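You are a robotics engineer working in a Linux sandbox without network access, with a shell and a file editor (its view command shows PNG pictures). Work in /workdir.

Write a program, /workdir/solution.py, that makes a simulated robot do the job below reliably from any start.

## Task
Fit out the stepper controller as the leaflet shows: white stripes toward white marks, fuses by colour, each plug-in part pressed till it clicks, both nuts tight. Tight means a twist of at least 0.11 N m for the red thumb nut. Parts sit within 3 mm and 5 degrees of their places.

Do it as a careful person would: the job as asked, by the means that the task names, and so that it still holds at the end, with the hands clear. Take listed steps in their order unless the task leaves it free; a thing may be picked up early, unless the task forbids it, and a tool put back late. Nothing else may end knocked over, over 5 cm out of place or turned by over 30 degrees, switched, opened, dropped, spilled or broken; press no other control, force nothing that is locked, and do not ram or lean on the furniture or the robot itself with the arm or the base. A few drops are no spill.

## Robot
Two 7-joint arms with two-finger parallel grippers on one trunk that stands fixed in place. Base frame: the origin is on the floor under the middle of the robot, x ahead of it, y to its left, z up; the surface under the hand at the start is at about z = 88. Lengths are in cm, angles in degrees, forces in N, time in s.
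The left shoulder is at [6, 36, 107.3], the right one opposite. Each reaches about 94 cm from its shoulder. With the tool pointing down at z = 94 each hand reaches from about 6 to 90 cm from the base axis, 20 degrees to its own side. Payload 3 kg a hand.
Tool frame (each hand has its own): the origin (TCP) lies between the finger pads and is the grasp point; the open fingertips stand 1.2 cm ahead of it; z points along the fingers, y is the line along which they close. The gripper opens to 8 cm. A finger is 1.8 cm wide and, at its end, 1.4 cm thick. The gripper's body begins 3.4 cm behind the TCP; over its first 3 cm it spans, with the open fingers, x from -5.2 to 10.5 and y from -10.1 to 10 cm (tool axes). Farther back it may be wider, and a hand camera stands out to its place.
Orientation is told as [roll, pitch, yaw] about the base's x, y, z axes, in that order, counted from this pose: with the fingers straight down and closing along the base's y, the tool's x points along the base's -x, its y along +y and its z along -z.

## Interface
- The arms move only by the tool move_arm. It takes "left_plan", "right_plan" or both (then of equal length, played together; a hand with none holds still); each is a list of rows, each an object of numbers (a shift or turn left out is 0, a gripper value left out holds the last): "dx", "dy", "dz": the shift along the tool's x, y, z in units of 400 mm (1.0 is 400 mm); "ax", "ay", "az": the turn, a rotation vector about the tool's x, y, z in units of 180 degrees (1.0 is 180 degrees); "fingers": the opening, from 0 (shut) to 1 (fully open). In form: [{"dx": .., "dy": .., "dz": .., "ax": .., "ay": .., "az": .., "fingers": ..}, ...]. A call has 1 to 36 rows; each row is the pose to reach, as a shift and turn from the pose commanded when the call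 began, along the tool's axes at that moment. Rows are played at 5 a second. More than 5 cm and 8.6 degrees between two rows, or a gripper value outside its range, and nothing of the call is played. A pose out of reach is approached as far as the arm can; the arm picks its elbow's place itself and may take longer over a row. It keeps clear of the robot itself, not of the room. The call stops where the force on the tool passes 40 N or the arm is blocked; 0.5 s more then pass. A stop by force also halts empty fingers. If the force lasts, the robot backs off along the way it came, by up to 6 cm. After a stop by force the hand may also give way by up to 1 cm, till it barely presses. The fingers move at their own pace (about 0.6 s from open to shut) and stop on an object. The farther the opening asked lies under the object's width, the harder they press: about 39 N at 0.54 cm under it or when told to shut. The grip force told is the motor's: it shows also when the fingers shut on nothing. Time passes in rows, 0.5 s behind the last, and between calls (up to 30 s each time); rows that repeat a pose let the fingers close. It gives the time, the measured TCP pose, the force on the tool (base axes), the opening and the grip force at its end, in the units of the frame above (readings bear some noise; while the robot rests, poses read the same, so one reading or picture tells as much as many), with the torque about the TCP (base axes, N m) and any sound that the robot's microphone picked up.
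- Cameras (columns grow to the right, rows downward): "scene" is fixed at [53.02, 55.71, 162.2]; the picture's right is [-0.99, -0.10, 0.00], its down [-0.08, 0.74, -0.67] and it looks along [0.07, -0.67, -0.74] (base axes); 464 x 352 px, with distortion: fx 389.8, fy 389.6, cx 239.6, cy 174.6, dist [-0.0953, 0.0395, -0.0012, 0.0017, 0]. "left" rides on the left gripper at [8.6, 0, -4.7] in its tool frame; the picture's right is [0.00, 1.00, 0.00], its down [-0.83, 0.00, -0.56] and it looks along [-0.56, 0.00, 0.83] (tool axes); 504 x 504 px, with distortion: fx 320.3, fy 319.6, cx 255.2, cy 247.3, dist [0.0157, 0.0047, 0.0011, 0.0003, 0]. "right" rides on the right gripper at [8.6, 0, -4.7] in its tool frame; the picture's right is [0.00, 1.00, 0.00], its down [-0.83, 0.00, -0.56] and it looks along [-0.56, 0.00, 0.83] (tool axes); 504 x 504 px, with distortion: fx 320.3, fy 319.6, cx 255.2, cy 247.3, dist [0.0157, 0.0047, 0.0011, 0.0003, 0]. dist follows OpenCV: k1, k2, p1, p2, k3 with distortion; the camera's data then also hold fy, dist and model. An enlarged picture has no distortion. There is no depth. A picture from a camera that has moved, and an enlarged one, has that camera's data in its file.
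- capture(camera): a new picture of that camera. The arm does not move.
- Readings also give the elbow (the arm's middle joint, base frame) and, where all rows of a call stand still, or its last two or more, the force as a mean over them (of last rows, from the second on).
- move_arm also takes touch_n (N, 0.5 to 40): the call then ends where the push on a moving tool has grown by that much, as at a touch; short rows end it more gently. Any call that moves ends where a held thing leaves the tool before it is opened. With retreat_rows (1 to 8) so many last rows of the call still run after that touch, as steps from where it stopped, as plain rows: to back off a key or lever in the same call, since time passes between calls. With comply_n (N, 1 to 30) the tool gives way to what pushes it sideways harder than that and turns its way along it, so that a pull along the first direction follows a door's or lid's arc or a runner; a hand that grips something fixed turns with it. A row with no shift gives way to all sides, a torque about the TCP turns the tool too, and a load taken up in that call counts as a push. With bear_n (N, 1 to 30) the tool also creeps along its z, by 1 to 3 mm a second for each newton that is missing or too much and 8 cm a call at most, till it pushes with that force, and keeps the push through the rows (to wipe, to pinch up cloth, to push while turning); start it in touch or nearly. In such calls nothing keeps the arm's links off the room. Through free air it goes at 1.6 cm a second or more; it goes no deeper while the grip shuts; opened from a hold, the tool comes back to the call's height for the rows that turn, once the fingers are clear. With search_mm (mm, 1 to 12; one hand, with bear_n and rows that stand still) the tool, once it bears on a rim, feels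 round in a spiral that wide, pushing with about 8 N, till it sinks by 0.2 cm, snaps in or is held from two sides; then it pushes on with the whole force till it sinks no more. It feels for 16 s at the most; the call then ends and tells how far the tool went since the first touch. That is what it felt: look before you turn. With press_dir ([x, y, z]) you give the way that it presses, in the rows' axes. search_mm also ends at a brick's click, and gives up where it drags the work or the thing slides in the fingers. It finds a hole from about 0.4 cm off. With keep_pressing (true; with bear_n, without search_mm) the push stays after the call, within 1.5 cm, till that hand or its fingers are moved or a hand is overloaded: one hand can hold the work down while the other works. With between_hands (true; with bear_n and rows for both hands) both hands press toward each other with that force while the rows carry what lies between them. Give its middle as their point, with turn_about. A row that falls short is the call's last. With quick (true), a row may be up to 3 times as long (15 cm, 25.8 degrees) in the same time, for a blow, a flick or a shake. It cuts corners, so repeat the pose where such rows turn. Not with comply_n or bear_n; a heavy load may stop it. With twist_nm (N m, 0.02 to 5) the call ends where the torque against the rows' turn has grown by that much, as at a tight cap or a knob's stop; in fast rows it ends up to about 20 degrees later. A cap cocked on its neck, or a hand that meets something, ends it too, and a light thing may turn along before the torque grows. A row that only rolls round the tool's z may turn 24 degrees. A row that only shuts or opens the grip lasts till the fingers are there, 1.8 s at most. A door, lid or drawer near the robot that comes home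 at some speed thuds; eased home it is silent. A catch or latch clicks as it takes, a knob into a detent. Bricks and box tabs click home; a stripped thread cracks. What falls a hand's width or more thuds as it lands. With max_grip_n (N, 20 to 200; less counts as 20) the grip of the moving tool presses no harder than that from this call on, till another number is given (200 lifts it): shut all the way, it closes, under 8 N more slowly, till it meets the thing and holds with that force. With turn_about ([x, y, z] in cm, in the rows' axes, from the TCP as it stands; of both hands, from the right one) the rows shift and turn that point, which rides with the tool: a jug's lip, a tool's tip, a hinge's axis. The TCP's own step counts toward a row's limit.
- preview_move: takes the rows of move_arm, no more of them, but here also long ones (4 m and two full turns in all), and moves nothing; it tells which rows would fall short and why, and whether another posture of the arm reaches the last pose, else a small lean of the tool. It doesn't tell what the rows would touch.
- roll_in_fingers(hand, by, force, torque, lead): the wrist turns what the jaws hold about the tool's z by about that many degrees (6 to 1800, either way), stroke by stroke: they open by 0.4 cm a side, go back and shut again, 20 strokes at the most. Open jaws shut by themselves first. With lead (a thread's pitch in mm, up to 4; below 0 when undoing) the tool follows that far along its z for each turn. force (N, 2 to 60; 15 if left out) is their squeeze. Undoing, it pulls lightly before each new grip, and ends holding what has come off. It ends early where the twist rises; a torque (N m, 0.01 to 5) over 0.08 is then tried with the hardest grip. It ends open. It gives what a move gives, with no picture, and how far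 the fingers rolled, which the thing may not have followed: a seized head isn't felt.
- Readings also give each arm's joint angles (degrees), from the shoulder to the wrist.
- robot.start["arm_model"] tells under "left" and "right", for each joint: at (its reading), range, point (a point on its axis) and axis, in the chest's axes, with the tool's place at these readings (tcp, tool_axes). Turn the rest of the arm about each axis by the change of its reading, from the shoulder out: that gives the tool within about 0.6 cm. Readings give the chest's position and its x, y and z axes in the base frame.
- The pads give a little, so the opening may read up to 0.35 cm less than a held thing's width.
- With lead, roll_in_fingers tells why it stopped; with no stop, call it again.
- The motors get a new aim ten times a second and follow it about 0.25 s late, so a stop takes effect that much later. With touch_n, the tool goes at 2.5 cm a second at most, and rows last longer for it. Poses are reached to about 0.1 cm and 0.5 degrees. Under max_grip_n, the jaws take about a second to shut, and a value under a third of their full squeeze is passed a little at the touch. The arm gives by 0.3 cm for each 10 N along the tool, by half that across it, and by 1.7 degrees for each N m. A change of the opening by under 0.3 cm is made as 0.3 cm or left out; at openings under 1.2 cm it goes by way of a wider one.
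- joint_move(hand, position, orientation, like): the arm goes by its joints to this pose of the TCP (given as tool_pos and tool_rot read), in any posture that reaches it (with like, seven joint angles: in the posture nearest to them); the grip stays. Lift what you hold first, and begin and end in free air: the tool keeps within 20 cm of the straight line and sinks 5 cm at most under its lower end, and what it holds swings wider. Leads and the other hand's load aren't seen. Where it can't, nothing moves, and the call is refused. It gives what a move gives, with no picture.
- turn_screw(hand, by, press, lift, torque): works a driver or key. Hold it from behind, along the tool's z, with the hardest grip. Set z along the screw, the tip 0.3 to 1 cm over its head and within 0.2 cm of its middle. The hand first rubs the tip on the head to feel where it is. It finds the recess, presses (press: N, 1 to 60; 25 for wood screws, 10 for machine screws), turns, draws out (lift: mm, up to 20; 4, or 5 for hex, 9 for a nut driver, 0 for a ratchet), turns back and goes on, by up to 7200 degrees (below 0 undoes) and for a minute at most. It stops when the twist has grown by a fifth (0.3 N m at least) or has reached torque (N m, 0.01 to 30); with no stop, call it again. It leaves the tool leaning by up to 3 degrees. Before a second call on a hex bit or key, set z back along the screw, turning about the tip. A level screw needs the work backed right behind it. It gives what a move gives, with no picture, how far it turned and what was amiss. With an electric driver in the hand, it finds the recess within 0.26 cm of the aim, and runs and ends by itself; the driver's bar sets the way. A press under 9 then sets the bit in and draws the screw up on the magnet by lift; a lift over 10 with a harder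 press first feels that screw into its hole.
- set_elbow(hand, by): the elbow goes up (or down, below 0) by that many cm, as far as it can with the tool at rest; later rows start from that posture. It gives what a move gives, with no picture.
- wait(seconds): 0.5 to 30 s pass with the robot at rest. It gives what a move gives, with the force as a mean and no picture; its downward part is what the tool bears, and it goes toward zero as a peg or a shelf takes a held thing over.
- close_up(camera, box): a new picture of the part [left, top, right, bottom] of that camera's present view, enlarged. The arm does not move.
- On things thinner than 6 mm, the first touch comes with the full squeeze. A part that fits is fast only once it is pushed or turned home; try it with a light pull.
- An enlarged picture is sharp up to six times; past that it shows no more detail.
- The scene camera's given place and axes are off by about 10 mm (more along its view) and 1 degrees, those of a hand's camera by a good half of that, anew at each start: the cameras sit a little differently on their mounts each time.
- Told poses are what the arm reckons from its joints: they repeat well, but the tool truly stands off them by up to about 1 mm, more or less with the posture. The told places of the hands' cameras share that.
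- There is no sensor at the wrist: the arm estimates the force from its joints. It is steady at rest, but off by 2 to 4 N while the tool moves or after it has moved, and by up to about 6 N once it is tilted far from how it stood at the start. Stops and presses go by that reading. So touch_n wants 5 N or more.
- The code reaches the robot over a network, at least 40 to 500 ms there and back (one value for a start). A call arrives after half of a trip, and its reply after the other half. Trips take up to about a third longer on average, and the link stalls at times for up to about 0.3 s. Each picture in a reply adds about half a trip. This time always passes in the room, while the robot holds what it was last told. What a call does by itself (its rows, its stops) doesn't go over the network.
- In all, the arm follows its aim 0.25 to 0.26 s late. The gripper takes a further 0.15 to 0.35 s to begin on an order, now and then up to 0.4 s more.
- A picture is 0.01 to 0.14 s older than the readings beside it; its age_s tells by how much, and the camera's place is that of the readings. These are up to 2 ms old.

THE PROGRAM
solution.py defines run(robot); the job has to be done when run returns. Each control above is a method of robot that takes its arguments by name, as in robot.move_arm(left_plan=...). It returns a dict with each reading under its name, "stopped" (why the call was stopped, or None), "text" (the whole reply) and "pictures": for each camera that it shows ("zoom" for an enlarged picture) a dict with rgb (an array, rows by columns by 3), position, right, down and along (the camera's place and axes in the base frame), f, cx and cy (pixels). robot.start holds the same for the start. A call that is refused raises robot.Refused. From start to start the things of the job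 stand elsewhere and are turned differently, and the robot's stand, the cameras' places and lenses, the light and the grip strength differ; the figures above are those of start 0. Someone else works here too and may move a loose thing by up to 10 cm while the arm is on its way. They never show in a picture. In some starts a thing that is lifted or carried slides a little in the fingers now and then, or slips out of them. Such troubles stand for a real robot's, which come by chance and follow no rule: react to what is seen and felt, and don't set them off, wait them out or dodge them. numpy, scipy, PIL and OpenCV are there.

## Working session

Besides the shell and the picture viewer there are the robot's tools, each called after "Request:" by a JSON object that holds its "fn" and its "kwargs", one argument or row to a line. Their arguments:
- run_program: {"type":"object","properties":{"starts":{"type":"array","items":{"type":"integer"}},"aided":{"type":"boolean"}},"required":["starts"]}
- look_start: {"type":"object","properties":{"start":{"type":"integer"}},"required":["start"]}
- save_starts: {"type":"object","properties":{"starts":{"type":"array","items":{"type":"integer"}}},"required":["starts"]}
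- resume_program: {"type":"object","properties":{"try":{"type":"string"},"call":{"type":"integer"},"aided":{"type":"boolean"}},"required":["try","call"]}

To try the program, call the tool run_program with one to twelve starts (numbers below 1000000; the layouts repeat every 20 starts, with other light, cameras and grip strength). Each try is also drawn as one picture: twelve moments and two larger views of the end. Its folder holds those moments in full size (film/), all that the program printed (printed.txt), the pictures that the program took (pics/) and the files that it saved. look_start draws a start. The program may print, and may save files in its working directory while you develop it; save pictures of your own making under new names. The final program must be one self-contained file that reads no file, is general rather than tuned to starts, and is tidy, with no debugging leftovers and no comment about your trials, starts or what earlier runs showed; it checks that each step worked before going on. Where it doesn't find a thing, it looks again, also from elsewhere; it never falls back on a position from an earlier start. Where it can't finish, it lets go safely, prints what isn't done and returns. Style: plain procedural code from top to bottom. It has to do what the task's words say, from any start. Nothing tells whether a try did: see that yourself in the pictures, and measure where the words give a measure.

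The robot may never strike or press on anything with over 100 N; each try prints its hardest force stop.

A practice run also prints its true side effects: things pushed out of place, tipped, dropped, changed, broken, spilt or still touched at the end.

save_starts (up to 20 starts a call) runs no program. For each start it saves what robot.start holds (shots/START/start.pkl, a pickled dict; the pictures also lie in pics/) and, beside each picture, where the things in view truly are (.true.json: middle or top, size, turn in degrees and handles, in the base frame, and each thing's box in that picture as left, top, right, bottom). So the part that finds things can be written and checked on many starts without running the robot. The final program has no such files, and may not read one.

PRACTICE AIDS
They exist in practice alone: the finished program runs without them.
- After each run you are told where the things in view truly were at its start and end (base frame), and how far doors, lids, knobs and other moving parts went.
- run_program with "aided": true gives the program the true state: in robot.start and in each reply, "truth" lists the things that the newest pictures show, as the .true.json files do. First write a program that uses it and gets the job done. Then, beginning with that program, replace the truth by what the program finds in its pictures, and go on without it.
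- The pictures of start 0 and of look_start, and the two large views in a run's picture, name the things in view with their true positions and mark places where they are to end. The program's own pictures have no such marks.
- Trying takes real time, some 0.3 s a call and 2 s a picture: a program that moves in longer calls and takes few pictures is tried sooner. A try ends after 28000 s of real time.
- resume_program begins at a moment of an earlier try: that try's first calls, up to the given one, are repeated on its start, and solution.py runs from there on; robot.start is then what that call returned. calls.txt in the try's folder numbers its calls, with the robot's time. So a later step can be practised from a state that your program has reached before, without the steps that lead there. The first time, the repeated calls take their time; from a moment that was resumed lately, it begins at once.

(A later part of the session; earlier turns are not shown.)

Request:
{"fn": "run_program", "kwargs": {
  "starts": [33,34,35,36,37,38,39,40,42,43,44,51]
}}

```text
start 33: the program ran to its end; ended at 1103 s after 331 calls; force stops 1, the hardest at 40 N; side effects: none; picture: runs/018_start33/film.png
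truly, at the start (base frame, cm): controller base middle [58.6, 12.5, 94.6], turned -91.0 degrees; white pillar middle [63.8, 35.0, 91.9], turned -91.0 degrees; white pillar middle [63.0, -10.1, 91.9], turned -91.0 degrees; fan bridge middle [69.6, 12.3, 91.9], turned -91.0 degrees; purple motor driver middle [54.0, 26.0, 91.4], turned -91.0 degrees; green terminal block middle [58.6, 25.9, 91.4], turned -91.0 degrees; purple motor driver middle [54.1, 30.6, 91.4], turned -1.0 degrees; green terminal block middle [58.7, 30.5, 91.4], turned -91.0 degrees; purple motor driver middle [54.2, 35.2, 91.4], turned -91.0 degrees; green terminal block middle [58.8, 35.1, 91.4], turned -1.0 degrees; purple motor driver middle [54.3, 39.8, 91.4], turned 179.0 degrees; green terminal block middle [58.9, 39.7, 91.4], turned -91.0 degrees; red fuse middle [53.5, -5.4, 91.4], turned -91.0 degrees; blue fuse middle [53.4, -10.0, 91.4], turned -91.0 degrees; yellow fuse middle [53.5, -0.8, 91.4], turned -91.0 degrees; orange relay middle [58.1, -0.9, 91.5], turned -91.0 degrees
truly, at the end (base frame, cm): controller base middle [58.4, 12.6, 94.6], turned -90.0 degrees; white pillar middle [58.7, 20.6, 95.7], turned -90.0 degrees; white pillar middle [58.6, 4.7, 95.7], turned -90.0 degrees; fan bridge middle [58.6, 12.6, 97.9], turned -91.0 degrees; purple motor driver middle [58.6, 7.5, 95.3], turned -90.0 degrees; green terminal block middle [62.7, 7.5, 95.3], turned -91.0 degrees; purple motor driver middle [58.6, 10.9, 95.3], turned -91.0 degrees; green terminal block middle [62.7, 10.9, 95.3], turned -91.0 degrees; purple motor driver middle [58.6, 14.3, 95.3], turned -90.0 degrees; green terminal block middle [62.7, 14.3, 95.3], turned -90.0 degrees; purple motor driver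 middle [58.6, 17.7, 95.3], turned -91.0 degrees; green terminal block middle [62.7, 17.7, 95.3], turned -90.0 degrees; red fuse middle [54.5, 20.1, 95.3], turned -91.0 degrees; blue fuse middle [54.4, 17.0, 95.3], turned -91.0 degrees; yellow fuse middle [54.4, 14.1, 95.3], turned -91.0 degrees; orange relay middle [54.4, 10.9, 95.4], turned -91.0 degrees

start 34: the program ran to its end; ended at 1110 s after 333 calls; force stops 2, the hardest at 40 N; side effects: none; picture: runs/018_start34/film.png
truly, at the start (base frame, cm): controller base middle [59.4, 8.7, 94.6], turned -89.0 degrees; white pillar middle [63.7, 31.4, 91.9], turned -89.0 degrees; white pillar middle [64.8, -13.8, 91.9], turned -89.0 degrees; fan bridge middle [70.4, 9.0, 91.9], turned -89.0 degrees; purple motor driver middle [54.3, 22.0, 91.4], turned -89.0 degrees; green terminal block middle [58.9, 22.1, 91.4], turned -89.0 degrees; purple motor driver middle [54.2, 26.6, 91.4], turned 1.0 degrees; green terminal block middle [58.8, 26.7, 91.4], turned -89.0 degrees; purple motor driver middle [54.1, 31.2, 91.4], turned -89.0 degrees; green terminal block middle [58.7, 31.3, 91.4], turned 1.0 degrees; purple motor driver middle [54.0, 35.8, 91.4], turned -179.0 degrees; green terminal block middle [58.6, 35.9, 91.4], turned -89.0 degrees; red fuse middle [55.1, -9.4, 91.4], turned -89.0 degrees; blue fuse middle [55.2, -14.0, 91.4], turned -89.0 degrees; yellow fuse middle [54.9, -4.8, 91.4], turned -89.0 degrees; orange relay middle [59.5, -4.7, 91.5], turned -89.0 degrees
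truly, at the end (base frame, cm): controller base middle [59.3, 8.7, 94.6], turned -88.0 degrees; white pillar middle [59.1, 16.7, 95.7], turned -88.0 degrees; white pillar middle [59.8, 0.7, 95.7], turned -88.0 degrees; fan bridge middle [59.4, 8.7, 97.9], turned -88.0 degrees; purple motor driver middle [59.6, 3.6, 95.3], turned -88.0 degrees; green terminal block middle [63.7, 3.8, 95.3], turned -88.0 degrees; purple motor driver middle [59.5, 7.0, 95.3], turned -88.0 degrees; green terminal block middle [63.6, 7.2, 95.3], turned -88.0 degrees; purple motor driver middle [59.4, 10.4, 95.3], turned -88.0 degrees; green terminal block middle [63.5, 10.6, 95.3], turned -88.0 degrees; purple motor driver middle [59.3, 13.8, 95.3], turned -88.0 degrees; green terminal block middle [63.4, 14.0, 95.3], turned -88.0 degrees; red fuse middle [55.0, 15.9, 95.3], turned -88.0 degrees; orange relay middle [55.3, 6.8, 95.4], turned -88.0 degrees; orange relay middle [55.4, 3.6, 95.4], turned -88.0 degrees; processor module middle [62.8, 16.9, 95.2], turned -89.0 degrees

start 35: the program ran to its end; ended at 2412 s after 647 calls; force stops 0; side effects: none; picture: runs/018_start35/film.png
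truly, at the start (base frame, cm): controller base middle [65.8, 5.7, 94.6], turned -90.0 degrees; white pillar middle [70.6, 28.3, 91.9], turned -90.0 degrees; white pillar middle [70.8, -16.9, 91.9], turned -90.0 degrees; fan bridge middle [76.8, 5.8, 91.9], turned -90.0 degrees; purple motor driver middle [61.0, 19.1, 91.4], turned -90.0 degrees; green terminal block middle [65.6, 19.1, 91.4], turned -90.0 degrees; purple motor driver middle [61.0, 23.7, 91.4], turned 0.0 degrees; green terminal block middle [65.6, 23.7, 91.4], turned -90.0 degrees; purple motor driver middle [60.9, 28.3, 91.4], turned -90.0 degrees; green terminal block middle [65.5, 28.3, 91.4], turned 0.0 degrees; purple motor driver middle [60.9, 32.9, 91.4], turned -180.0 degrees; green terminal block middle [65.5, 32.9, 91.4], turned -90.0 degrees; red fuse middle [61.1, -12.3, 91.4], turned -90.0 degrees; blue fuse middle [61.2, -16.9, 91.4], turned -90.0 degrees; yellow fuse middle [61.1, -7.7, 91.4], turned -90.0 degrees; orange relay middle [65.7, -7.7, 91.5], turned -90.0 degrees
truly, at the end (base frame, cm): controller base middle [65.8, 5.8, 94.6], turned -89.0 degrees; white pillar middle [65.9, 13.7, 95.7], turned -89.0 degrees; white pillar middle [66.0, -2.3, 95.7], turned -90.0 degrees; fan bridge middle [65.9, 5.7, 97.9], turned -89.0 degrees; purple motor driver middle [66.0, 0.7, 95.3], turned -90.0 degrees; green terminal block middle [70.1, 0.7, 95.3], turned -90.0 degrees; purple motor driver middle [66.0, 4.1, 95.3], turned -89.0 degrees; green terminal block middle [70.0, 10.9, 95.3], turned -90.0 degrees; purple motor driver middle [65.9, 7.5, 95.3], turned -89.0 degrees; green terminal block middle [70.1, 4.1, 95.3], turned -90.0 degrees; purple motor driver middle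 [65.9, 10.9, 95.3], turned -90.0 degrees; green terminal block middle [70.0, 7.5, 95.3], turned -90.0 degrees; red fuse middle [61.7, 13.1, 95.3], turned -89.0 degrees; blue fuse middle [61.7, 10.1, 95.3], turned -90.0 degrees; yellow fuse middle [61.7, 7.1, 95.3], turned -90.0 degrees; orange relay middle [61.8, 3.9, 95.4], turned -89.0 degrees

start 36: the program ran to its end; ended at 1020 s after 334 calls; force stops 0; side effects: none; picture: runs/018_start36/film.png
truly, at the start (base frame, cm): controller base middle [57.4, -6.6, 94.6], turned -90.0 degrees; white pillar middle [62.4, 16.0, 91.9], turned -90.0 degrees; white pillar middle [62.1, -29.2, 91.9], turned -90.0 degrees; fan bridge middle [68.4, -6.6, 91.9], turned -90.0 degrees; purple motor driver middle [52.7, 6.9, 91.4], turned -90.0 degrees; green terminal block middle [57.3, 6.8, 91.4], turned -90.0 degrees; purple motor driver middle [52.7, 11.5, 91.4], turned 0.0 degrees; green terminal block middle [57.3, 11.4, 91.4], turned -90.0 degrees; purple motor driver middle [52.7, 16.1, 91.4], turned -90.0 degrees; green terminal block middle [57.3, 16.0, 91.4], turned 0.0 degrees; purple motor driver middle [52.8, 20.7, 91.4], turned 180.0 degrees; green terminal block middle [57.4, 20.6, 91.4], turned -90.0 degrees; red fuse middle [52.4, -24.5, 91.4], turned -90.0 degrees; blue fuse middle [52.4, -29.1, 91.4], turned -90.0 degrees; yellow fuse middle [52.5, -19.9, 91.4], turned -90.0 degrees; orange relay middle [57.1, -20.0, 91.5], turned -90.0 degrees
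truly, at the end (base frame, cm): controller base middle [57.3, -6.5, 94.6], turned -90.0 degrees; white pillar middle [57.5, 1.5, 95.7], turned -90.0 degrees; white pillar middle [57.6, -14.4, 95.7], turned -90.0 degrees; fan bridge middle [57.5, -6.4, 97.9], turned -90.0 degrees; purple motor driver middle [57.5, -11.6, 95.3], turned -90.0 degrees; green terminal block middle [61.6, -11.6, 95.3], turned -90.0 degrees; purple motor driver middle [57.5, -8.2, 95.3], turned -90.0 degrees; green terminal block middle [61.6, -8.2, 95.3], turned -90.0 degrees; purple motor driver middle [57.5, -4.8, 95.3], turned -90.0 degrees; green terminal block middle [61.6, -4.8, 95.3], turned -90.0 degrees; purple motor driver middle [57.5, -1.4, 95.3], turned -90.0 degrees; green terminal block middle [61.6, -1.4, 95.3], turned -90.0 degrees; red fuse middle [53.3, 1.0, 95.3], turned -90.0 degrees; blue fuse middle [53.3, -2.0, 95.3], turned -90.0 degrees; yellow fuse middle [53.3, -5.0, 95.3], turned -90.0 degrees; orange relay middle [53.3, -8.3, 95.4], turned -90.0 degrees

start 37: the program ran to its end; ended at 1161 s after 355 calls; force stops 0; side effects: none; picture: runs/018_start37/film.png
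truly, at the start (base frame, cm): controller base middle [64.1, 1.6, 94.6], turned -88.0 degrees; white pillar middle [68.1, 24.4, 91.9], turned -88.0 degrees; white pillar middle [69.8, -20.8, 91.9], turned -88.0 degrees; fan bridge middle [75.1, 2.1, 91.9], turned -88.0 degrees; purple motor driver middle [58.8, 14.8, 91.4], turned -88.0 degrees; green terminal block middle [63.4, 15.0, 91.4], turned -88.0 degrees; purple motor driver middle [58.6, 19.4, 91.4], turned 2.0 degrees; green terminal block middle [63.2, 19.6, 91.4], turned -88.0 degrees; purple motor driver middle [58.4, 24.0, 91.4], turned -88.0 degrees; green terminal block middle [63.0, 24.2, 91.4], turned 2.0 degrees; purple motor driver middle [58.2, 28.6, 91.4], turned -178.0 degrees; green terminal block middle [62.8, 28.8, 91.4], turned -88.0 degrees; red fuse middle [60.0, -16.5, 91.4], turned -88.0 degrees; blue fuse middle [60.2, -21.1, 91.4], turned -88.0 degrees; yellow fuse middle [59.8, -11.9, 91.4], turned -88.0 degrees; orange relay middle [64.4, -11.8, 91.5], turned -88.0 degrees
truly, at the end (base frame, cm): controller base middle [64.0, 1.6, 94.6], turned -88.0 degrees; white pillar middle [64.5, -6.4, 95.7], turned -87.0 degrees; white pillar middle [67.6, -11.5, 91.2], turned -133.0 degrees; fan bridge middle [64.2, 1.7, 97.9], turned -88.0 degrees; purple motor driver middle [64.4, -3.5, 95.3], turned -88.0 degrees; green terminal block middle [68.5, -3.3, 95.3], turned -88.0 degrees; purple motor driver middle [64.3, -0.1, 95.3], turned -89.0 degrees; green terminal block middle [68.1, 6.9, 95.3], turned -89.0 degrees; purple motor driver middle [64.2, 3.3, 95.3], turned -89.0 degrees; green terminal block middle [68.4, 0.1, 95.3], turned -88.0 degrees; purple motor driver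 middle [64.0, 6.7, 95.3], turned -88.0 degrees; green terminal block middle [68.3, 3.5, 95.3], turned -88.0 degrees; red fuse middle [59.7, 8.8, 95.3], turned -88.0 degrees; blue fuse middle [59.9, 5.9, 95.3], turned -88.0 degrees; yellow fuse middle [60.0, 2.8, 95.3], turned -88.0 degrees; orange relay middle [60.1, -0.3, 95.4], turned -88.0 degrees

start 38: the program ran to its end; ended at 1157 s after 332 calls; force stops 0; side effects: none; picture: runs/018_start38/film.png
truly, at the start (base frame, cm): controller base middle [61.7, 4.4, 94.6], turned -87.0 degrees; white pillar middle [65.4, 27.2, 91.9], turned -87.0 degrees; white pillar middle [67.7, -18.0, 91.9], turned -87.0 degrees; fan bridge middle [72.7, 4.9, 91.9], turned -87.0 degrees; purple motor driver middle [56.2, 17.5, 91.4], turned -87.0 degrees; green terminal block middle [60.8, 17.7, 91.4], turned -87.0 degrees; purple motor driver middle [56.0, 22.1, 91.4], turned 3.0 degrees; green terminal block middle [60.6, 22.3, 91.4], turned -87.0 degrees; purple motor driver middle [55.8, 26.7, 91.4], turned -87.0 degrees; green terminal block middle [60.4, 26.9, 91.4], turned 3.0 degrees; purple motor driver middle [55.5, 31.3, 91.4], turned -177.0 degrees; green terminal block middle [60.1, 31.5, 91.4], turned -87.0 degrees; red fuse middle [57.8, -13.8, 91.4], turned -87.0 degrees; blue fuse middle [58.1, -18.4, 91.4], turned -87.0 degrees; yellow fuse middle [57.6, -9.3, 91.4], turned -87.0 degrees; orange relay middle [62.2, -9.0, 91.5], turned -87.0 degrees
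truly, at the end (base frame, cm): controller base middle [61.7, 4.4, 94.6], turned -87.0 degrees; white pillar middle [61.5, 12.3, 95.7], turned -87.0 degrees; white pillar middle [62.2, -3.6, 95.7], turned -88.0 degrees; fan bridge middle [61.8, 4.3, 97.9], turned -87.0 degrees; purple motor driver middle [62.1, -0.7, 95.3], turned -87.0 degrees; green terminal block middle [66.2, -0.5, 95.3], turned -87.0 degrees; purple motor driver middle [61.9, 2.7, 95.3], turned -87.0 degrees; green terminal block middle [66.0, 2.9, 95.3], turned -87.0 degrees; purple motor driver middle [61.8, 6.1, 95.3], turned -87.0 degrees; green terminal block middle [65.9, 6.3, 95.3], turned -88.0 degrees; purple motor driver middle [61.6, 9.5, 95.3], turned -87.0 degrees; green terminal block middle [65.7, 9.7, 95.3], turned -88.0 degrees; red fuse middle [57.3, 11.5, 95.3], turned -88.0 degrees; yellow fuse middle [57.6, 5.6, 95.3], turned -88.0 degrees; orange relay middle [57.7, 2.4, 95.4], turned -87.0 degrees; orange relay middle [57.9, -0.8, 95.4], turned -87.0 degrees

start 39: the program ran to its end; ended at 2286 s after 635 calls; force stops 0; side effects: none; picture: runs/018_start39/film.png
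truly, at the start (base frame, cm): controller base middle [62.5, 9.6, 94.6], turned -88.0 degrees; white pillar middle [66.4, 32.3, 91.9], turned -88.0 degrees; white pillar middle [68.2, -12.8, 91.9], turned -88.0 degrees; fan bridge middle [73.5, 10.0, 91.9], turned -88.0 degrees; purple motor driver middle [57.1, 22.8, 91.4], turned -88.0 degrees; green terminal block middle [61.7, 22.9, 91.4], turned -88.0 degrees; purple motor driver middle [57.0, 27.3, 91.4], turned 2.0 degrees; green terminal block middle [61.6, 27.5, 91.4], turned -88.0 degrees; purple motor driver middle [56.8, 31.9, 91.4], turned -88.0 degrees; green terminal block middle [61.4, 32.1, 91.4], turned 2.0 degrees; purple motor driver middle [56.6, 36.5, 91.4], turned -178.0 degrees; green terminal block middle [61.2, 36.7, 91.4], turned -88.0 degrees; red fuse middle [58.4, -8.6, 91.4], turned -88.0 degrees; blue fuse middle [58.6, -13.2, 91.4], turned -88.0 degrees; yellow fuse middle [58.2, -4.0, 91.4], turned -88.0 degrees; orange relay middle [62.8, -3.8, 91.5], turned -88.0 degrees
truly, at the end (base frame, cm): controller base middle [62.1, 9.6, 94.6], turned -89.0 degrees; white pillar middle [62.1, 17.6, 95.7], turned -89.0 degrees; white pillar middle [62.5, 1.5, 95.7], turned -89.0 degrees; fan bridge middle [62.2, 9.6, 97.9], turned -89.0 degrees; purple motor driver middle [62.4, 4.5, 95.3], turned -89.0 degrees; green terminal block middle [66.5, 4.5, 95.3], turned -89.0 degrees; purple motor driver middle [62.3, 7.9, 95.3], turned -88.0 degrees; green terminal block middle [66.4, 7.9, 95.3], turned -89.0 degrees; purple motor driver middle [62.2, 11.3, 95.3], turned -89.0 degrees; green terminal block middle [66.3, 11.3, 95.3], turned -89.0 degrees; purple motor driver middle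 [62.2, 14.7, 95.3], turned -89.0 degrees; green terminal block middle [66.3, 14.7, 95.3], turned -89.0 degrees; red fuse middle [57.9, 16.9, 95.3], turned -89.0 degrees; blue fuse middle [58.0, 13.8, 95.3], turned -89.0 degrees; yellow fuse middle [58.0, 10.8, 95.3], turned -88.0 degrees; orange relay middle [58.1, 7.7, 95.4], turned -89.0 degrees

start 40: the program ran to its end; ended at 1351 s after 364 calls; force stops 1, the hardest at 42 N; side effects: none; picture: runs/018_start40/film.png
truly, at the start (base frame, cm): controller base middle [62.9, -2.1, 94.6], turned -92.0 degrees; white pillar middle [68.5, 20.3, 91.9], turned -92.0 degrees; white pillar middle [67.0, -24.9, 91.9], turned -92.0 degrees; fan bridge middle [73.9, -2.5, 91.9], turned -92.0 degrees; purple motor driver middle [58.6, 11.4, 91.4], turned -92.0 degrees; green terminal block middle [63.2, 11.3, 91.4], turned -92.0 degrees; purple motor driver middle [58.7, 16.0, 91.4], turned -2.0 degrees; green terminal block middle [63.3, 15.9, 91.4], turned -92.0 degrees; purple motor driver middle [58.9, 20.6, 91.4], turned -92.0 degrees; green terminal block middle [63.5, 20.5, 91.4], turned -2.0 degrees; purple motor driver middle [59.0, 25.2, 91.4], turned 178.0 degrees; green terminal block middle [63.6, 25.0, 91.4], turned -92.0 degrees; red fuse middle [57.5, -20.0, 91.4], turned -92.0 degrees; blue fuse middle [57.3, -24.6, 91.4], turned -92.0 degrees; yellow fuse middle [57.6, -15.4, 91.4], turned -92.0 degrees; orange relay middle [62.2, -15.5, 91.5], turned -92.0 degrees
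truly, at the end (base frame, cm): controller base middle [62.7, -2.3, 94.6], turned -93.0 degrees; white pillar middle [63.3, 5.7, 95.7], turned -93.0 degrees; white pillar middle [62.5, -10.3, 95.7], turned -93.0 degrees; fan bridge middle [62.9, -2.3, 97.9], turned -93.0 degrees; purple motor driver middle [62.7, -7.4, 95.3], turned -93.0 degrees; green terminal block middle [66.8, -7.6, 95.3], turned -93.0 degrees; purple motor driver middle [62.8, -4.0, 95.3], turned -93.0 degrees; green terminal block middle [66.9, -4.2, 95.3], turned -93.0 degrees; purple motor driver middle [63.0, -0.6, 95.3], turned -93.0 degrees; green terminal block middle [67.3, 2.6, 95.3], turned -93.0 degrees; purple motor driver middle [59.0, 25.2, 91.4], turned 178.0 degrees; green terminal block middle [67.1, -0.8, 95.3], turned -93.0 degrees; red fuse middle [59.1, 5.3, 95.3], turned -94.0 degrees; blue fuse middle [59.0, 2.3, 95.3], turned -93.0 degrees; yellow fuse middle [58.8, -0.7, 95.3], turned -95.0 degrees; orange relay middle [58.6, -3.8, 95.4], turned -93.0 degrees

start 42: the program ran to its end; ended at 1124 s after 332 calls; force stops 0; side effects: none; picture: runs/018_start42/film.png
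truly, at the start (base frame, cm): controller base middle [62.4, 2.0, 94.6], turned -86.0 degrees; white pillar middle [65.8, 24.9, 91.9], turned -86.0 degrees; white pillar middle [68.7, -20.2, 91.9], turned -86.0 degrees; fan bridge middle [73.4, 2.7, 91.9], turned -86.0 degrees; purple motor driver middle [56.8, 15.1, 91.4], turned -86.0 degrees; green terminal block middle [61.4, 15.4, 91.4], turned -86.0 degrees; purple motor driver middle [56.5, 19.7, 91.4], turned 4.0 degrees; green terminal block middle [61.1, 20.0, 91.4], turned -86.0 degrees; purple motor driver middle [56.2, 24.3, 91.4], turned -86.0 degrees; green terminal block middle [60.8, 24.6, 91.4], turned 4.0 degrees; purple motor driver middle [55.9, 28.9, 91.4], turned -176.0 degrees; green terminal block middle [60.5, 29.2, 91.4], turned -86.0 degrees; red fuse middle [58.8, -16.2, 91.4], turned -86.0 degrees; blue fuse middle [59.1, -20.8, 91.4], turned -86.0 degrees; yellow fuse middle [58.5, -11.6, 91.4], turned -86.0 degrees; orange relay middle [63.1, -11.3, 91.5], turned -86.0 degrees
truly, at the end (base frame, cm): controller base middle [62.4, 2.1, 94.6], turned -86.0 degrees; white pillar middle [62.0, 10.1, 95.7], turned -86.0 degrees; white pillar middle [63.2, -5.8, 95.7], turned -86.0 degrees; fan bridge middle [62.6, 2.1, 97.9], turned -86.0 degrees; purple motor driver middle [63.0, -3.0, 95.3], turned -86.0 degrees; green terminal block middle [67.1, -2.7, 95.3], turned -86.0 degrees; purple motor driver middle [62.7, 0.4, 95.3], turned -86.0 degrees; green terminal block middle [66.8, 0.7, 95.3], turned -86.0 degrees; purple motor driver middle [62.5, 3.8, 95.3], turned -86.0 degrees; green terminal block middle [66.6, 4.1, 95.3], turned -86.0 degrees; purple motor driver middle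 [62.2, 7.2, 95.3], turned -86.0 degrees; green terminal block middle [66.3, 7.5, 95.3], turned -86.0 degrees; red fuse middle [57.9, 9.2, 95.3], turned -86.0 degrees; blue fuse middle [58.1, 6.2, 95.3], turned -86.0 degrees; yellow fuse middle [58.3, 3.2, 95.3], turned -85.0 degrees; orange relay middle [58.5, 0.0, 95.4], turned -85.0 degrees

start 43: the program ran to its end; ended at 1329 s after 425 calls; force stops 0; side effects: controller driver1 on the floor; picture: runs/018_start43/film.png
truly, at the start (base frame, cm): controller base middle [62.7, 5.2, 94.6], turned -88.0 degrees; white pillar middle [66.7, 28.0, 91.9], turned -88.0 degrees; white pillar middle [68.4, -17.2, 91.9], turned -88.0 degrees; fan bridge middle [73.7, 5.7, 91.9], turned -88.0 degrees; purple motor driver middle [57.4, 18.5, 91.4], turned -88.0 degrees; green terminal block middle [62.0, 18.6, 91.4], turned -88.0 degrees; purple motor driver middle [57.2, 23.1, 91.4], turned 2.0 degrees; green terminal block middle [61.8, 23.2, 91.4], turned -88.0 degrees; purple motor driver middle [57.0, 27.7, 91.4], turned -88.0 degrees; green terminal block middle [61.6, 27.8, 91.4], turned 2.0 degrees; purple motor driver middle [56.9, 32.3, 91.4], turned -178.0 degrees; green terminal block middle [61.5, 32.4, 91.4], turned -88.0 degrees; red fuse middle [58.5, -12.9, 91.4], turned -88.0 degrees; blue fuse middle [58.7, -17.5, 91.4], turned -88.0 degrees; yellow fuse middle [58.4, -8.3, 91.4], turned -88.0 degrees; orange relay middle [63.0, -8.2, 91.5], turned -88.0 degrees
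truly, at the end (base frame, cm): controller base middle [62.1, 4.9, 94.6], turned -86.0 degrees; white pillar middle [61.8, 12.9, 95.7], turned -87.0 degrees; white pillar middle [62.9, -3.1, 95.7], turned -86.0 degrees; fan bridge middle [62.3, 4.8, 97.9], turned -87.0 degrees; purple motor driver middle [62.7, -0.2, 95.3], turned -87.0 degrees; green terminal block middle [66.7, 0.1, 95.3], turned -87.0 degrees; purple motor driver middle [53.9, 79.4, 0.7], turned -179.0 degrees; green terminal block middle [66.5, 3.4, 95.3], turned -87.0 degrees; purple motor driver middle [62.4, 3.2, 95.3], turned -87.0 degrees; green terminal block middle [66.3, 6.8, 95.3], turned -87.0 degrees; purple motor driver middle [62.2, 6.6, 95.3], turned -87.0 degrees; green terminal block middle [66.1, 10.2, 95.3], turned -87.0 degrees; red fuse middle [57.7, 12.0, 95.3], turned -86.0 degrees; orange relay middle [58.3, 2.8, 95.4], turned -86.0 degrees; orange relay middle [58.5, -0.4, 95.4], turned -86.0 degrees; processor module middle [65.4, 13.1, 95.1], turned -86.0 degrees

start 44: the program ran to its end; ended at 1008 s after 343 calls; force stops 1, the hardest at 41 N; side effects: none; picture: runs/018_start44/film.png
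truly, at the start (base frame, cm): controller base middle [68.8, 0.2, 94.6], turned -90.0 degrees; white pillar middle [73.9, 22.7, 91.9], turned -90.0 degrees; white pillar middle [73.5, -22.5, 91.9], turned -90.0 degrees; fan bridge middle [79.8, 0.1, 91.9], turned -90.0 degrees; purple motor driver middle [64.1, 13.6, 91.4], turned -90.0 degrees; green terminal block middle [68.7, 13.6, 91.4], turned -90.0 degrees; purple motor driver middle [64.2, 18.2, 91.4], turned 0.0 degrees; green terminal block middle [68.8, 18.2, 91.4], turned -90.0 degrees; purple motor driver middle [64.2, 22.8, 91.4], turned -90.0 degrees; green terminal block middle [68.8, 22.8, 91.4], turned 0.0 degrees; purple motor driver middle [64.2, 27.4, 91.4], turned 180.0 degrees; green terminal block middle [68.8, 27.4, 91.4], turned -90.0 degrees; red fuse middle [63.9, -17.8, 91.4], turned -90.0 degrees; blue fuse middle [63.8, -22.4, 91.4], turned -90.0 degrees; yellow fuse middle [63.9, -13.2, 91.4], turned -90.0 degrees; orange relay middle [68.5, -13.2, 91.5], turned -90.0 degrees
truly, at the end (base frame, cm): controller base middle [68.8, 0.3, 94.6], turned -91.0 degrees; white pillar middle [69.1, 8.3, 95.7], turned -91.0 degrees; white pillar middle [69.0, -7.7, 95.7], turned -91.0 degrees; fan bridge middle [69.1, 0.3, 98.0], turned -91.0 degrees; purple motor driver middle [69.0, -4.8, 95.3], turned -91.0 degrees; green terminal block middle [73.1, -4.8, 95.3], turned -91.0 degrees; purple motor driver middle [69.0, -1.4, 95.3], turned -90.0 degrees; green terminal block middle [73.1, -1.4, 95.3], turned -91.0 degrees; purple motor driver middle [69.0, 2.0, 95.3], turned -91.0 degrees; green terminal block middle [73.1, 2.0, 95.3], turned -91.0 degrees; purple motor driver middle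 [69.1, 5.4, 95.3], turned -91.0 degrees; green terminal block middle [73.2, 5.4, 95.3], turned -91.0 degrees; red fuse middle [64.9, 7.8, 95.3], turned -91.0 degrees; blue fuse middle [64.9, 4.8, 95.3], turned -91.0 degrees; yellow fuse middle [64.8, 1.8, 95.3], turned -91.0 degrees; orange relay middle [64.8, -1.4, 95.4], turned -91.0 degrees

start 51: the program ran to its end; ended at 1089 s after 335 calls; force stops 0; side effects: none; picture: runs/018_start51/film.png
truly, at the start (base frame, cm): controller base middle [57.0, 3.8, 94.6], turned -92.0 degrees; white pillar middle [62.6, 26.2, 91.9], turned -92.0 degrees; white pillar middle [61.0, -19.0, 91.9], turned -92.0 degrees; fan bridge middle [68.0, 3.4, 91.9], turned -92.0 degrees; purple motor driver middle [52.6, 17.3, 91.4], turned -92.0 degrees; green terminal block middle [57.2, 17.2, 91.4], turned -92.0 degrees; purple motor driver middle [52.8, 21.9, 91.4], turned -2.0 degrees; green terminal block middle [57.4, 21.8, 91.4], turned -92.0 degrees; purple motor driver middle [53.0, 26.5, 91.4], turned -92.0 degrees; green terminal block middle [57.6, 26.4, 91.4], turned -2.0 degrees; purple motor driver middle [53.1, 31.1, 91.4], turned 178.0 degrees; green terminal block middle [57.7, 31.0, 91.4], turned -92.0 degrees; red fuse middle [51.5, -14.0, 91.4], turned -92.0 degrees; blue fuse middle [51.4, -18.6, 91.4], turned -92.0 degrees; yellow fuse middle [51.7, -9.4, 91.4], turned -92.0 degrees; orange relay middle [56.3, -9.6, 91.5], turned -92.0 degrees
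truly, at the end (base frame, cm): controller base middle [56.9, 3.5, 94.6], turned -92.0 degrees; white pillar middle [57.4, 11.5, 95.7], turned -91.0 degrees; white pillar middle [56.9, -4.5, 95.7], turned -91.0 degrees; fan bridge middle [57.1, 3.5, 97.9], turned -92.0 degrees; purple motor driver middle [56.9, -1.6, 95.3], turned -92.0 degrees; green terminal block middle [61.0, -1.7, 95.3], turned -93.0 degrees; purple motor driver middle [57.1, 1.8, 95.3], turned -92.0 degrees; green terminal block middle [61.2, 1.7, 95.3], turned -92.0 degrees; purple motor driver middle [57.2, 5.2, 95.3], turned -92.0 degrees; green terminal block middle [61.3, 5.1, 95.3], turned -92.0 degrees; purple motor driver middle [57.3, 8.6, 95.3], turned -92.0 degrees; green terminal block middle [61.4, 8.5, 95.3], turned -92.0 degrees; red fuse middle [53.1, 11.0, 95.3], turned -93.0 degrees; blue fuse middle [53.1, 8.1, 95.3], turned -92.0 degrees; yellow fuse middle [53.0, 5.1, 95.3], turned -92.0 degrees; orange relay middle [52.8, 1.9, 95.4], turned -92.0 degrees
```

```bash
cd /workdir; python3 tmp/sum.py 018 | sed -e 's/ 6:[-.0-9]*//g' -e 's/ 18:[-.0-9]*//g' -e 's/ 30:[-.0-9]*//g' | cut -c1-1500
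```

```text
#### 018_start33 end t ['1752']
ter:l! | ter:l! | ter:l 30S:.02! | ter:l! | kno:r! | mod:l 40N! | dri:l SLID(0.58>0.78 0.09,0.01,-0.13 p-1.3)! | dri:l! | dri:l! | dri:l! | rfu:r! | bfu:l! | yfu:r SLID(0.29>0.48 -0.00,0.02,-0.09 p0.4)! | rel:r! | rel:r! | pil:r 5:.05 | pil:l 5:.05 | bri:l 5:-.02 | nut:l 5:.41 R1010 R900 R275T | nut:r 5:.47 R1060 R890 R249T
#### 018_start34 end t ['1771']
ter:l! | ter:l! | ter:l! | ter:l! | kno:r! | mod:l 40N! | dri:l! | dri:l! | dri:l! | dri:l! | rfu:r 30S:.08! | bfu:r 40N! | yfu:r 30S:.02! | rel:r! | rel:r! | pil:r 5:.02 | pil:l 5:.03 | bri:l 5:.05 | nut:l 5:.50 R1020 R900 R249T | nut:r 5:.49 R1060 R900 R223T
#### 018_start35 end t ['5196']
ter:l! | ter:ll <the terminal block is no longer where it was>! | ter:l! | ter:l! | kno:r! | mod:l! | dri:l! | dri:l SLID(0.57>0.77 0.02,0.03,-0.03 p4.5)! | dri:l! | dri:l! | rfu:r! | bfu:r! | yfu:r! | rel:r! | rel:r! | pil:r 5:-.02 | pil:l 5:.05 | bri:l lowboard(0.19) 5:.06 | nut:rrrrrrrr 5:.47 R1050 R900 R249T R165T R156T R155T <the nut did not come tight> 5:1.18 10S:1.15 5:1.18 10S:1.14 5:1.14 10S:1.09 5:1.12 10S:1.07 <the nut did not go home> 4:-7.14 5:1.19 10S:1.16 5:1.12 10S:1.09 5:1.11 10S:1.07 5:1.10 10S:1.06 <the nut did not go home> 4:-7.09 5:1.21 10S:1.15 5:1.16 10S:1.08 5:1.12 10S:.98 SLID(0.48>0.67 -0.15,0.00,0.19 p0.6) 5:1.15 10S:1.11 <the nut did not go home> 4:-7.15 5:1.20 10S:1.15 5:1.13 10S:1.12 5:1.16 10S:1.13 5:1.09 10S:1.08 <the nut did not go home> 4:-7.20 5:1.20 10S:1.16 5:1.17 10S:1.12 5:1.14 10S:1.11 5:1.11 10S:1.08 <the nut did not go home> 4:-7.16 5:1.18 10S:1.17 5:1.22 10S:1.21 5:1.20 10S:1.16 5:1.15 10S:1.11 <the nut did not go home> 4:-7.17 5:1.23 10S:1.15 5:1.23 10S:1.15 5:1.15 10S:1.12 5:1.15 10S:1.11 <the nut did not go home> 4:-7.17 <Not done: the nut could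 not be fitted> | nut:r 5:.46 R1070 R890 R223T
#### 018_start36 end t ['1604']
ter:l! | ter:l! | ter:l! | ter:l 30S:.10! | kno:r! | mod:l! | dri:r! | dri:l 30S:.08! | dri:l! | dri:l 30S:.08! | rfu:r! | bfu:r 30S:.06! | yfu:r! | rel:r! | rel:r! | pil:r 5:.01 | pil:l 5:-.00 | bri:r 5:.15 | nut:r 5:.49 R1060 R572T | nut:r 5:.50 R1060 R900 R222T
#### 018_start37 end t ['1750']
ter:l! | ter:ll <the terminal block is no longer where it was>! | ter:l! | ter:l! | kno:r! | mod:l! | dri:l! | dri:l! | dri:l! | dri:l! | rfu:r! | bfu:r! | yfu:r! | rel:r! | rel:r! | pil:rl SLIP <the right hand did not get where it was sent> 5:.05 | pil: <Not done: no pillar was found> | bri:l 5:-.17 | nut:r 5:.46 R1060 R900 R223T | nut:r 5:.48 R1070 R900 R223T
#### 018_start38 end t ['1848']
ter:l! | ter:l! | ter:l! | ter:l! | kno:r! | mod:l! | dri:l! | dri:l SLID(0.64>0.83 0.06,0.00,-0.04 p4.7)! | dri:l! | dri:l! | rfu:r! | bfu:r! | yfu:r! | rel:r! | rel:r! | pil:r 5:.04 | pil:l 5:.04 | bri:l lowboard(0.17) 5:.02 | nut:r 5:.49 R1060 R900 R239T | nut:r 5:.45 R1060 R900 R249T
#### 018_start39 end t ['5162']
ter:l! | ter:l! | ter:l! | ter:l! | kno:r! | mod:l! | dri:l! | dri:l SLID(0.44>0.82 0.01,0.01,-0.08 p4.1)! | dri:l! | dri:l! | rfu:r 30S:.05! | bfu:l! | yfu:r! | rel:r! | rel:r! | pil:r 5:-.01 | pil:l 5:.07 | bri:l lowboard(0.15) 5:.70 10S:-.07 | nut:llrrrrrr 5:.52 R1020 R900 R274T R315T R438T R558 <the nut did not come tight> SLID(0.29>0.63 -0.04,0.01,-0.06 p0.0) 5:1.20 10S:1.08 SLID(0.26>0.64 -0.01,-0.00,0.12 p-0.1) 5:1.21 10S:1.09 SLID(0.14>0.60 0.01,-0.00,0.13 p-0.3) 5:1.20 10S:1.08 SLID(0.13>0.59 0.02,0.00,0.14 p0.1) 5:1.25 10S:1.18 <the nut did not go home> 4:-7.15 5:1.19 10S:1.17 5:1.18 10S:1.11 5:1.13 10S:1.09 5:1.11 10S:1.08 <the nut did not go home> 4:-7.20 5:1.19 10S:1.16 5:1.15 10S:1.11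 5:1.15 10S:1.06 5:1.14 10S:1.07 <the nut did not go home> SLID(0.45>0.73 -0.12,0.01,0.17 p1.2) 4:-7.28 5:1.20 10S:1.07 SLID(0.02>0.64 -0.01,0.00,0.14 p0.2) 5:1.17 10S:1.17 5:1.16 10S:1.13 5:1.16 10S:1.14 <the nut did not go home> 4:-7.10 5:1.22 10S:1.20 5:1.17 10S:1.14 5:1.21 10S:1.18 5:1.16 10S:1.16 <the nut did not go home> 4:-7.14 5:1.16 10S:1.12 5:1.17 10S:1.17 5:1.14 10S:1.15 5:1.13 10S:1.10 <the nut did not go home> 4:-7.21 5:1.20 10S:1.18 5:1.16 10S:1.16 5:1.16 10S:1.13 5:1.12 10S:1.11 <the nut did not go home> 4:-7.19 <Not done: the nut could not be fitted> | nut:r 5:.50 R1060 R900 R222T
#### 018_start40 end t ['2010']
ter:l! | ter:l! | ter:ll <the terminal block is no longer where it was>! | ter:l! | kno:r! | mod:l! | dri:l! | dri:l! | dri:l! | dri:llllllll <the driver is no longer where it was> <the driver is no longer where it was> <the driver is no longer where it was> <the driver is no longer where it was> <the driver is no longer where it was> <the driver is no longer where it was> <the driver is no longer where it was> <the driver is no longer where it was> <Not done: the driver could not be fitted> | rfu:r! | bfu:r! | yfu:r 30S:.07! | rel:r! | rel:r! | pil:r 5:-.02 | pil:l 5:-.02 | bri:r 5:.36 10S:.24 | nut:r 5:.45 R1050 R900 R223T | nut:r 5:.47 R1060 R900 R223T
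#### 018_start42 end t ['1790']
ter:l! | ter:l! | ter:l! | ter:l! | kno:r! | mod:l! | dri:l 30S:.00! | dri:l! | dri:l! | dri:l! | rfu:r! | bfu:r 30S:.02! | yfu:r SLID(0.10>0.36 -0.00,0.01,0.06 p1.8)! | rel:r! | rel:r! | pil:r 5:.00 | pil:l 5:.00 | bri:l lowboard(0.14) 5:.13 | nut:r 5:.50 R1060 R900 R248T | nut:r 5:.40 R1070 R900 R223T
#### 018_start43 end t ['2264']
ter:l! | ter:l! | ter:l! | ter:l! | kno:r! | mod:l SLID(0.18>0.48 0.03,0.04,-0.21 p0.2)! | dri:l! | dri:ll SLIP <the left hand did not get where it was sent>! | dri:l SLID(0.52>0.74 0.12,0.03,-0.14 p-0.4)! | dri: <Not done: no driver was found> | rfu:r! | bfu:r 30S:.07! | yfu:r 30S:.11! | rel:r! | rel:r! | pil:r 5:.01 | pil:l 5:.01 | bri:l 5:.00 | nut:rr 5:.49 R1060 R900 R223T R165T R128T R2T <the nut did not come tight> 5:1.18 10S:1.17 5:1.19 10S:1.18 5:1.16 10S:1.10 5:1.14 10S:1.10 <the nut did not go home> heard: thud SLIP <Not done: the right hand did not get where it was sent> | nut:rrr <the nut is no longer where it was> lowheld(0.03) 4:-7.27 <the nut is no longer where it was> 5:.43 R1070 R900 R184T
#### 018_start44 end t ['1720']
ter:l! | ter:l! | ter:l! | ter:l SLID(0.14>0.41 -0.02,0.02,-0.11 p0.2)! | kno:r! | mod:l! | dri:l! | dri:l! | dri:l! | dri:l! | rfu:r! | bfu:r 30S:.59 30S:.03! | yfu:r! | rel:r! | rel:r! | pil:r 5:.01 | pil:l 5:.01 | bri:l lowboard(0.03) 5:1.53 10S:.19 | nut:r 5:.52 R1060 R583T | nut:r 5:.49 R1070 R544T
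#### 018_start51 end t ['1838']
ter:l! | ter:l! | ter:l! | ter:l! | kno:r! | mod:l! | dri:l! | dri:l! | dri:l 30S:.06! | dri:l! | rfu:r 30S:.06! | bfu:r! | yfu:r! | rel:r! | rel:r! | pil:r 5:2.41 10S:.01 | pil:l 5:.01 | bri:l 5:.06 | nut:r 5:.50 R1050 R900 R249T | nut:r 5:.52 R1050 R900 R249T
```

```bash
cd /workdir && for s in 35 39 43 36 44; do echo "## $s"; grep -A12 "== nut \[-8" runs/018_start$s/log.txt | grep -E "roll|bear_n=5|held" | head -7 | cut -c1-330; done; echo; grep -A12 "== nut \[8" runs/018_start44/log.txt | cut -c1-330
```

```text
## 35
[v072] held 0.73 (0.01,-0.02,0.01|-0.0,0.0,-0.0) 0.73 (0.01,-0.02,0.02|-0.0,0.4,0.0)  board 0.52 (-0.02,-0.04,0.05|-0.0,-0.0,0.8)
    c317 move r bear_n=5 [-8.04  0.13  5.41] h=0.47 F [-0.9, -0.5, 3.9] Tz 0.24 w 1.48 | 
    c321 roll r by=1800 force=15 torque=0.16 lead=0.8 [-8.1   0.19  5.3 ] h=0.36 F [-2.4, 0.9, -0.2] Tz 0.03 w 2.54 |  fingers rolled: 1050.0 strokes: 7
    c322 roll r by=1800 force=15 torque=0.16 lead=0.8 [-8.1   0.15  5.2 ] h=0.26 F [-0.5, 1.9, -2.3] Tz 0.02 w 2.54 |  fingers rolled: 900.0 strokes: 6
    c323 roll r by=1800 force=15 torque=0.16 lead=0.8 [-8.    0.11  5.19] h=0.25 F [-0.6, -0.5, -1.0] Tz 0.04 w 2.42 | the twist at the wrist rose to the torque asked for fingers rolled: 249.0 strokes: 4 stopped: the twist at the wrist rose to the torque asked for
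    c324 roll r by=1800 force=15 torque=0.16 lead=0.8 [-8.07  0.11  5.19] h=0.25 F [-2.4, 0.4, 0.0] Tz 0.05 w 2.38 | the twist at the wrist rose to the torque asked for fingers rolled: 165.0 strokes: 5 stopped: the twist at the wrist rose to the torque asked for
    c325 roll r by=1800 force=15 torque=0.16 lead=0.8 [-7.98  0.11  5.18] h=0.24 F [-0.3, 0.5, 0.2] Tz 0.01 w 2.38 | the twist at the wrist rose to the torque asked for fingers rolled: 156.0 strokes: 6 stopped: the twist at the wrist rose to the torque asked for
## 39
[v061] held 0.67 (-0.02,0.01,-0.02|-0.0,-0.0,0.0) 0.68 (0.03,0.01,-0.05|-0.0,-0.3,0.0)  board 0.25 (-0.08,-0.36,-0.03|-0.1,-0.0,-1.2)
    c304 move l bear_n=5 [-8.14  0.12  5.41] h=0.52 F [-3.1, 0.9, 4.6] Tz -0.05 w 1.49 | 
    c308 roll l by=1800 force=15 torque=0.16 lead=0.8 [-7.91  0.21  5.2 ] h=0.31 F [-1.2, -0.6, 0.0] Tz 0.0 w 2.52 |  fingers rolled: 1020.0 strokes: 7
    c309 roll l by=1800 force=15 torque=0.16 lead=0.8 [-7.8   0.27  5.12] h=0.23 F [-0.1, -1.3, 0.7] Tz -0.11 w 2.52 |  fingers rolled: 900.0 strokes: 6
    c310 roll l by=1800 force=15 torque=0.16 lead=0.8 [-8.08  0.02  5.15] h=0.26 F [0.4, -1.4, 1.7] Tz -0.07 w 2.42 | the twist at the wrist rose to the torque asked for fingers rolled: 274.0 strokes: 4 stopped: the twist at the wrist rose to the torque asked for
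    c311 roll l by=1800 force=15 torque=0.16 lead=0.8 [-8.   -0.07  5.15] h=0.26 F [0.5, -1.2, 0.4] Tz 0.03 w 2.4 | the twist at the wrist rose to the torque asked for fingers rolled: 315.0 strokes: 8 stopped: the twist at the wrist rose to the torque asked for
    c312 roll l by=1800 force=15 torque=0.16 lead=0.8 [-8.    0.07  5.14] h=0.25 F [0.3, -1.2, -0.3] Tz 0.07 w 2.4 | the twist at the wrist rose to the torque asked for fingers rolled: 438.0 strokes: 7 stopped: the twist at the wrist rose to the torque asked for
## 43
[v071] held 0.66 (-0.01,-0.01,-0.02|-0.0,0.0,0.0) 0.67 (0.07,-0.00,-0.07|-0.0,-0.2,0.0)  board 0.54 (0.34,-0.38,0.03|0.0,0.0,1.9)
    c314 move r bear_n=5 [-7.67 -0.33  5.45] h=0.49 F [-3.5, -1.0, 5.2] Tz 0.3 w 1.49 | 
    c318 roll r by=1800 force=15 torque=0.16 lead=0.8 [-7.84 -0.52  5.41] h=0.45 F [-0.1, -0.1, -0.5] Tz -0.12 w 2.51 |  fingers rolled: 1060.0 strokes: 7
    c319 roll r by=1800 force=15 torque=0.16 lead=0.8 [-7.91 -0.53  5.29] h=0.33 F [0.3, -2.2, 0.8] Tz 0.05 w 2.51 |  fingers rolled: 900.0 strokes: 6
    c320 roll r by=1800 force=15 torque=0.16 lead=0.8 [-7.67 -0.43  5.21] h=0.26 F [-1.0, 0.8, -0.7] Tz 0.04 w 2.51 | the twist at the wrist rose to the torque asked for fingers rolled: 223.0 strokes: 4 stopped: the twist at the wrist rose to the torque asked for
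    c321 roll r by=1800 force=15 torque=0.16 lead=0.8 [-7.67 -0.45  5.21] h=0.26 F [-0.9, -0.6, -0.2] Tz -0.03 w 2.42 | the twist at the wrist rose to the torque asked for fingers rolled: 165.0 strokes: 6 stopped: the twist at the wrist rose to the torque asked for
    c322 roll r by=1800 force=15 torque=0.16 lead=0.8 [-7.75 -0.53  5.22] h=0.26 F [-0.7, -0.5, -0.2] Tz -0.11 w 2.42 | the twist at the wrist rose to the torque asked for fingers rolled: 128.0 strokes: 3 stopped: the twist at the wrist rose to the torque asked for
## 36
[v061] held 0.75 (0.05,-0.01,0.02|-0.0,-0.0,0.0) 0.75 (0.06,-0.01,0.01|-0.0,-0.1,-0.0)  board 0.46 (-0.08,-0.06,0.02|0.0,-0.0,0.5)
    c307 move r bear_n=5 [-8.07  0.15  5.39] h=0.49 F [-0.9, -3.4, 6.1] Tz -0.32 w 1.48 | 
    c311 roll r by=1800 force=15 torque=0.16 lead=0.8 [-8.28  0.07  5.08] h=0.18 F [0.4, -0.6, -0.6] Tz -0.05 w 2.55 |  fingers rolled: 1060.0 strokes: 7
    c312 roll r by=1800 force=15 torque=0.16 lead=0.8 [-8.13  0.18  4.91] h=0.01 F [0.7, -0.6, -0.7] Tz -0.24 w 2.44 | the twist at the wrist rose to the torque asked for fingers rolled: 572.0 strokes: 6 stopped: the twist at the wrist rose to the torque asked for
[v063] held 0.72 (-0.01,-0.01,-0.01|-0.0,-0.0,0.0) 0.72 (0.00,-0.01,-0.02|-0.0,-0.1,-0.0)  board 0.51 (-0.16,-0.06,0.01|0.1,-0.0,0.3)
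    c325 move r bear_n=5 [7.86 0.25 5.43] h=0.50 F [-1.2, 0.0, 5.6] Tz -0.15 w 1.48 | 
    c329 roll r by=1800 force=15 torque=0.16 lead=0.8 [7.75 0.34 5.22] h=0.29 F [-0.2, 0.4, -0.4] Tz -0.17 w 2.55 |  fingers rolled: 1060.0 strokes: 7
## 44
[v062] held 0.55 (-0.02,0.03,-0.03|0.0,0.0,0.0) 0.58 (0.06,0.02,-0.09|-0.0,0.1,-0.0)  board 0.33 (-0.17,0.13,-0.01|0.1,-0.0,-0.8)
    c317 move r bear_n=5 [-8.16  0.53  5.43] h=0.52 F [-0.4, -0.1, 5.7] Tz 0.13 w 1.49 | 
    c321 roll r by=1800 force=15 torque=0.16 lead=0.8 [-8.23  0.46  5.17] h=0.26 F [1.3, -2.7, -1.1] Tz 0.0 w 2.54 |  fingers rolled: 1060.0 strokes: 7
    c322 roll r by=1800 force=15 torque=0.16 lead=0.8 [-8.23  0.31  5.08] h=0.16 F [0.6, -1.5, 0.9] Tz 0.16 w 2.46 | the twist at the wrist rose to the torque asked for fingers rolled: 583.0 strokes: 6 stopped: the twist at the wrist rose to the torque asked for
[v064] held 0.62 (-0.01,0.03,-0.03|0.0,-0.0,0.0) 0.64 (0.06,0.03,-0.07|0.0,-0.2,0.0)  board 0.44 (-0.21,0.02,0.01|0.1,0.0,-0.3)
    c335 move r bear_n=5 [7.84 0.31 5.42] h=0.49 F [-0.9, -2.8, 5.1] Tz 0.08 w 1.49 | 

== nut [8.  0.3] call 324 t=1720
  plan right hold (0.00,0.00,1.60|0.0,0.0,0.0) from (27.19,-0.04,-3.76|0.0,0.0,180.0) to (7.83,0.32,3.30|0.0,0.0,179.2)
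[v063] m nut 0.94 (27.26,-0.06,-3.75|0.0,0.0,180.0)
[v064] held 0.62 (-0.01,0.03,-0.03|0.0,-0.0,0.0) 0.64 (0.06,0.03,-0.07|0.0,-0.2,0.0)  board 0.44 (-0.21,0.02,0.01|0.1,0.0,-0.3)
    c334 move r touch_n=7 [7.82 0.35 5.89] h=0.96 F [0.9, -0.4, -0.9] Tz 0.0 w 1.49 | stopped in row 2 (right hand): the force on the tool changed by as much as was asked
    c335 move r bear_n=5 [7.84 0.31 5.42] h=0.49 F [-0.9, -2.8, 5.1] Tz 0.08 w 1.49 | 
    c339 roll r by=1800 force=15 torque=0.16 lead=0.8 [7.85 0.29 5.07] h=0.14 F [-0.4, -0.8, -0.3] Tz -0.06 w 2.53 |  fingers rolled: 1070.0 strokes: 7
    c340 roll r by=1800 force=15 torque=0.16 lead=0.8 [7.94 0.27 4.92] h=-0.01 F [1.3, 0.0, 0.0] Tz 0.19 w 2.54 | the twist at the wrist rose to the torque asked for fingers rolled: 544.0 strokes: 6 stopped: the twist at the wrist rose to the torque asked for
```

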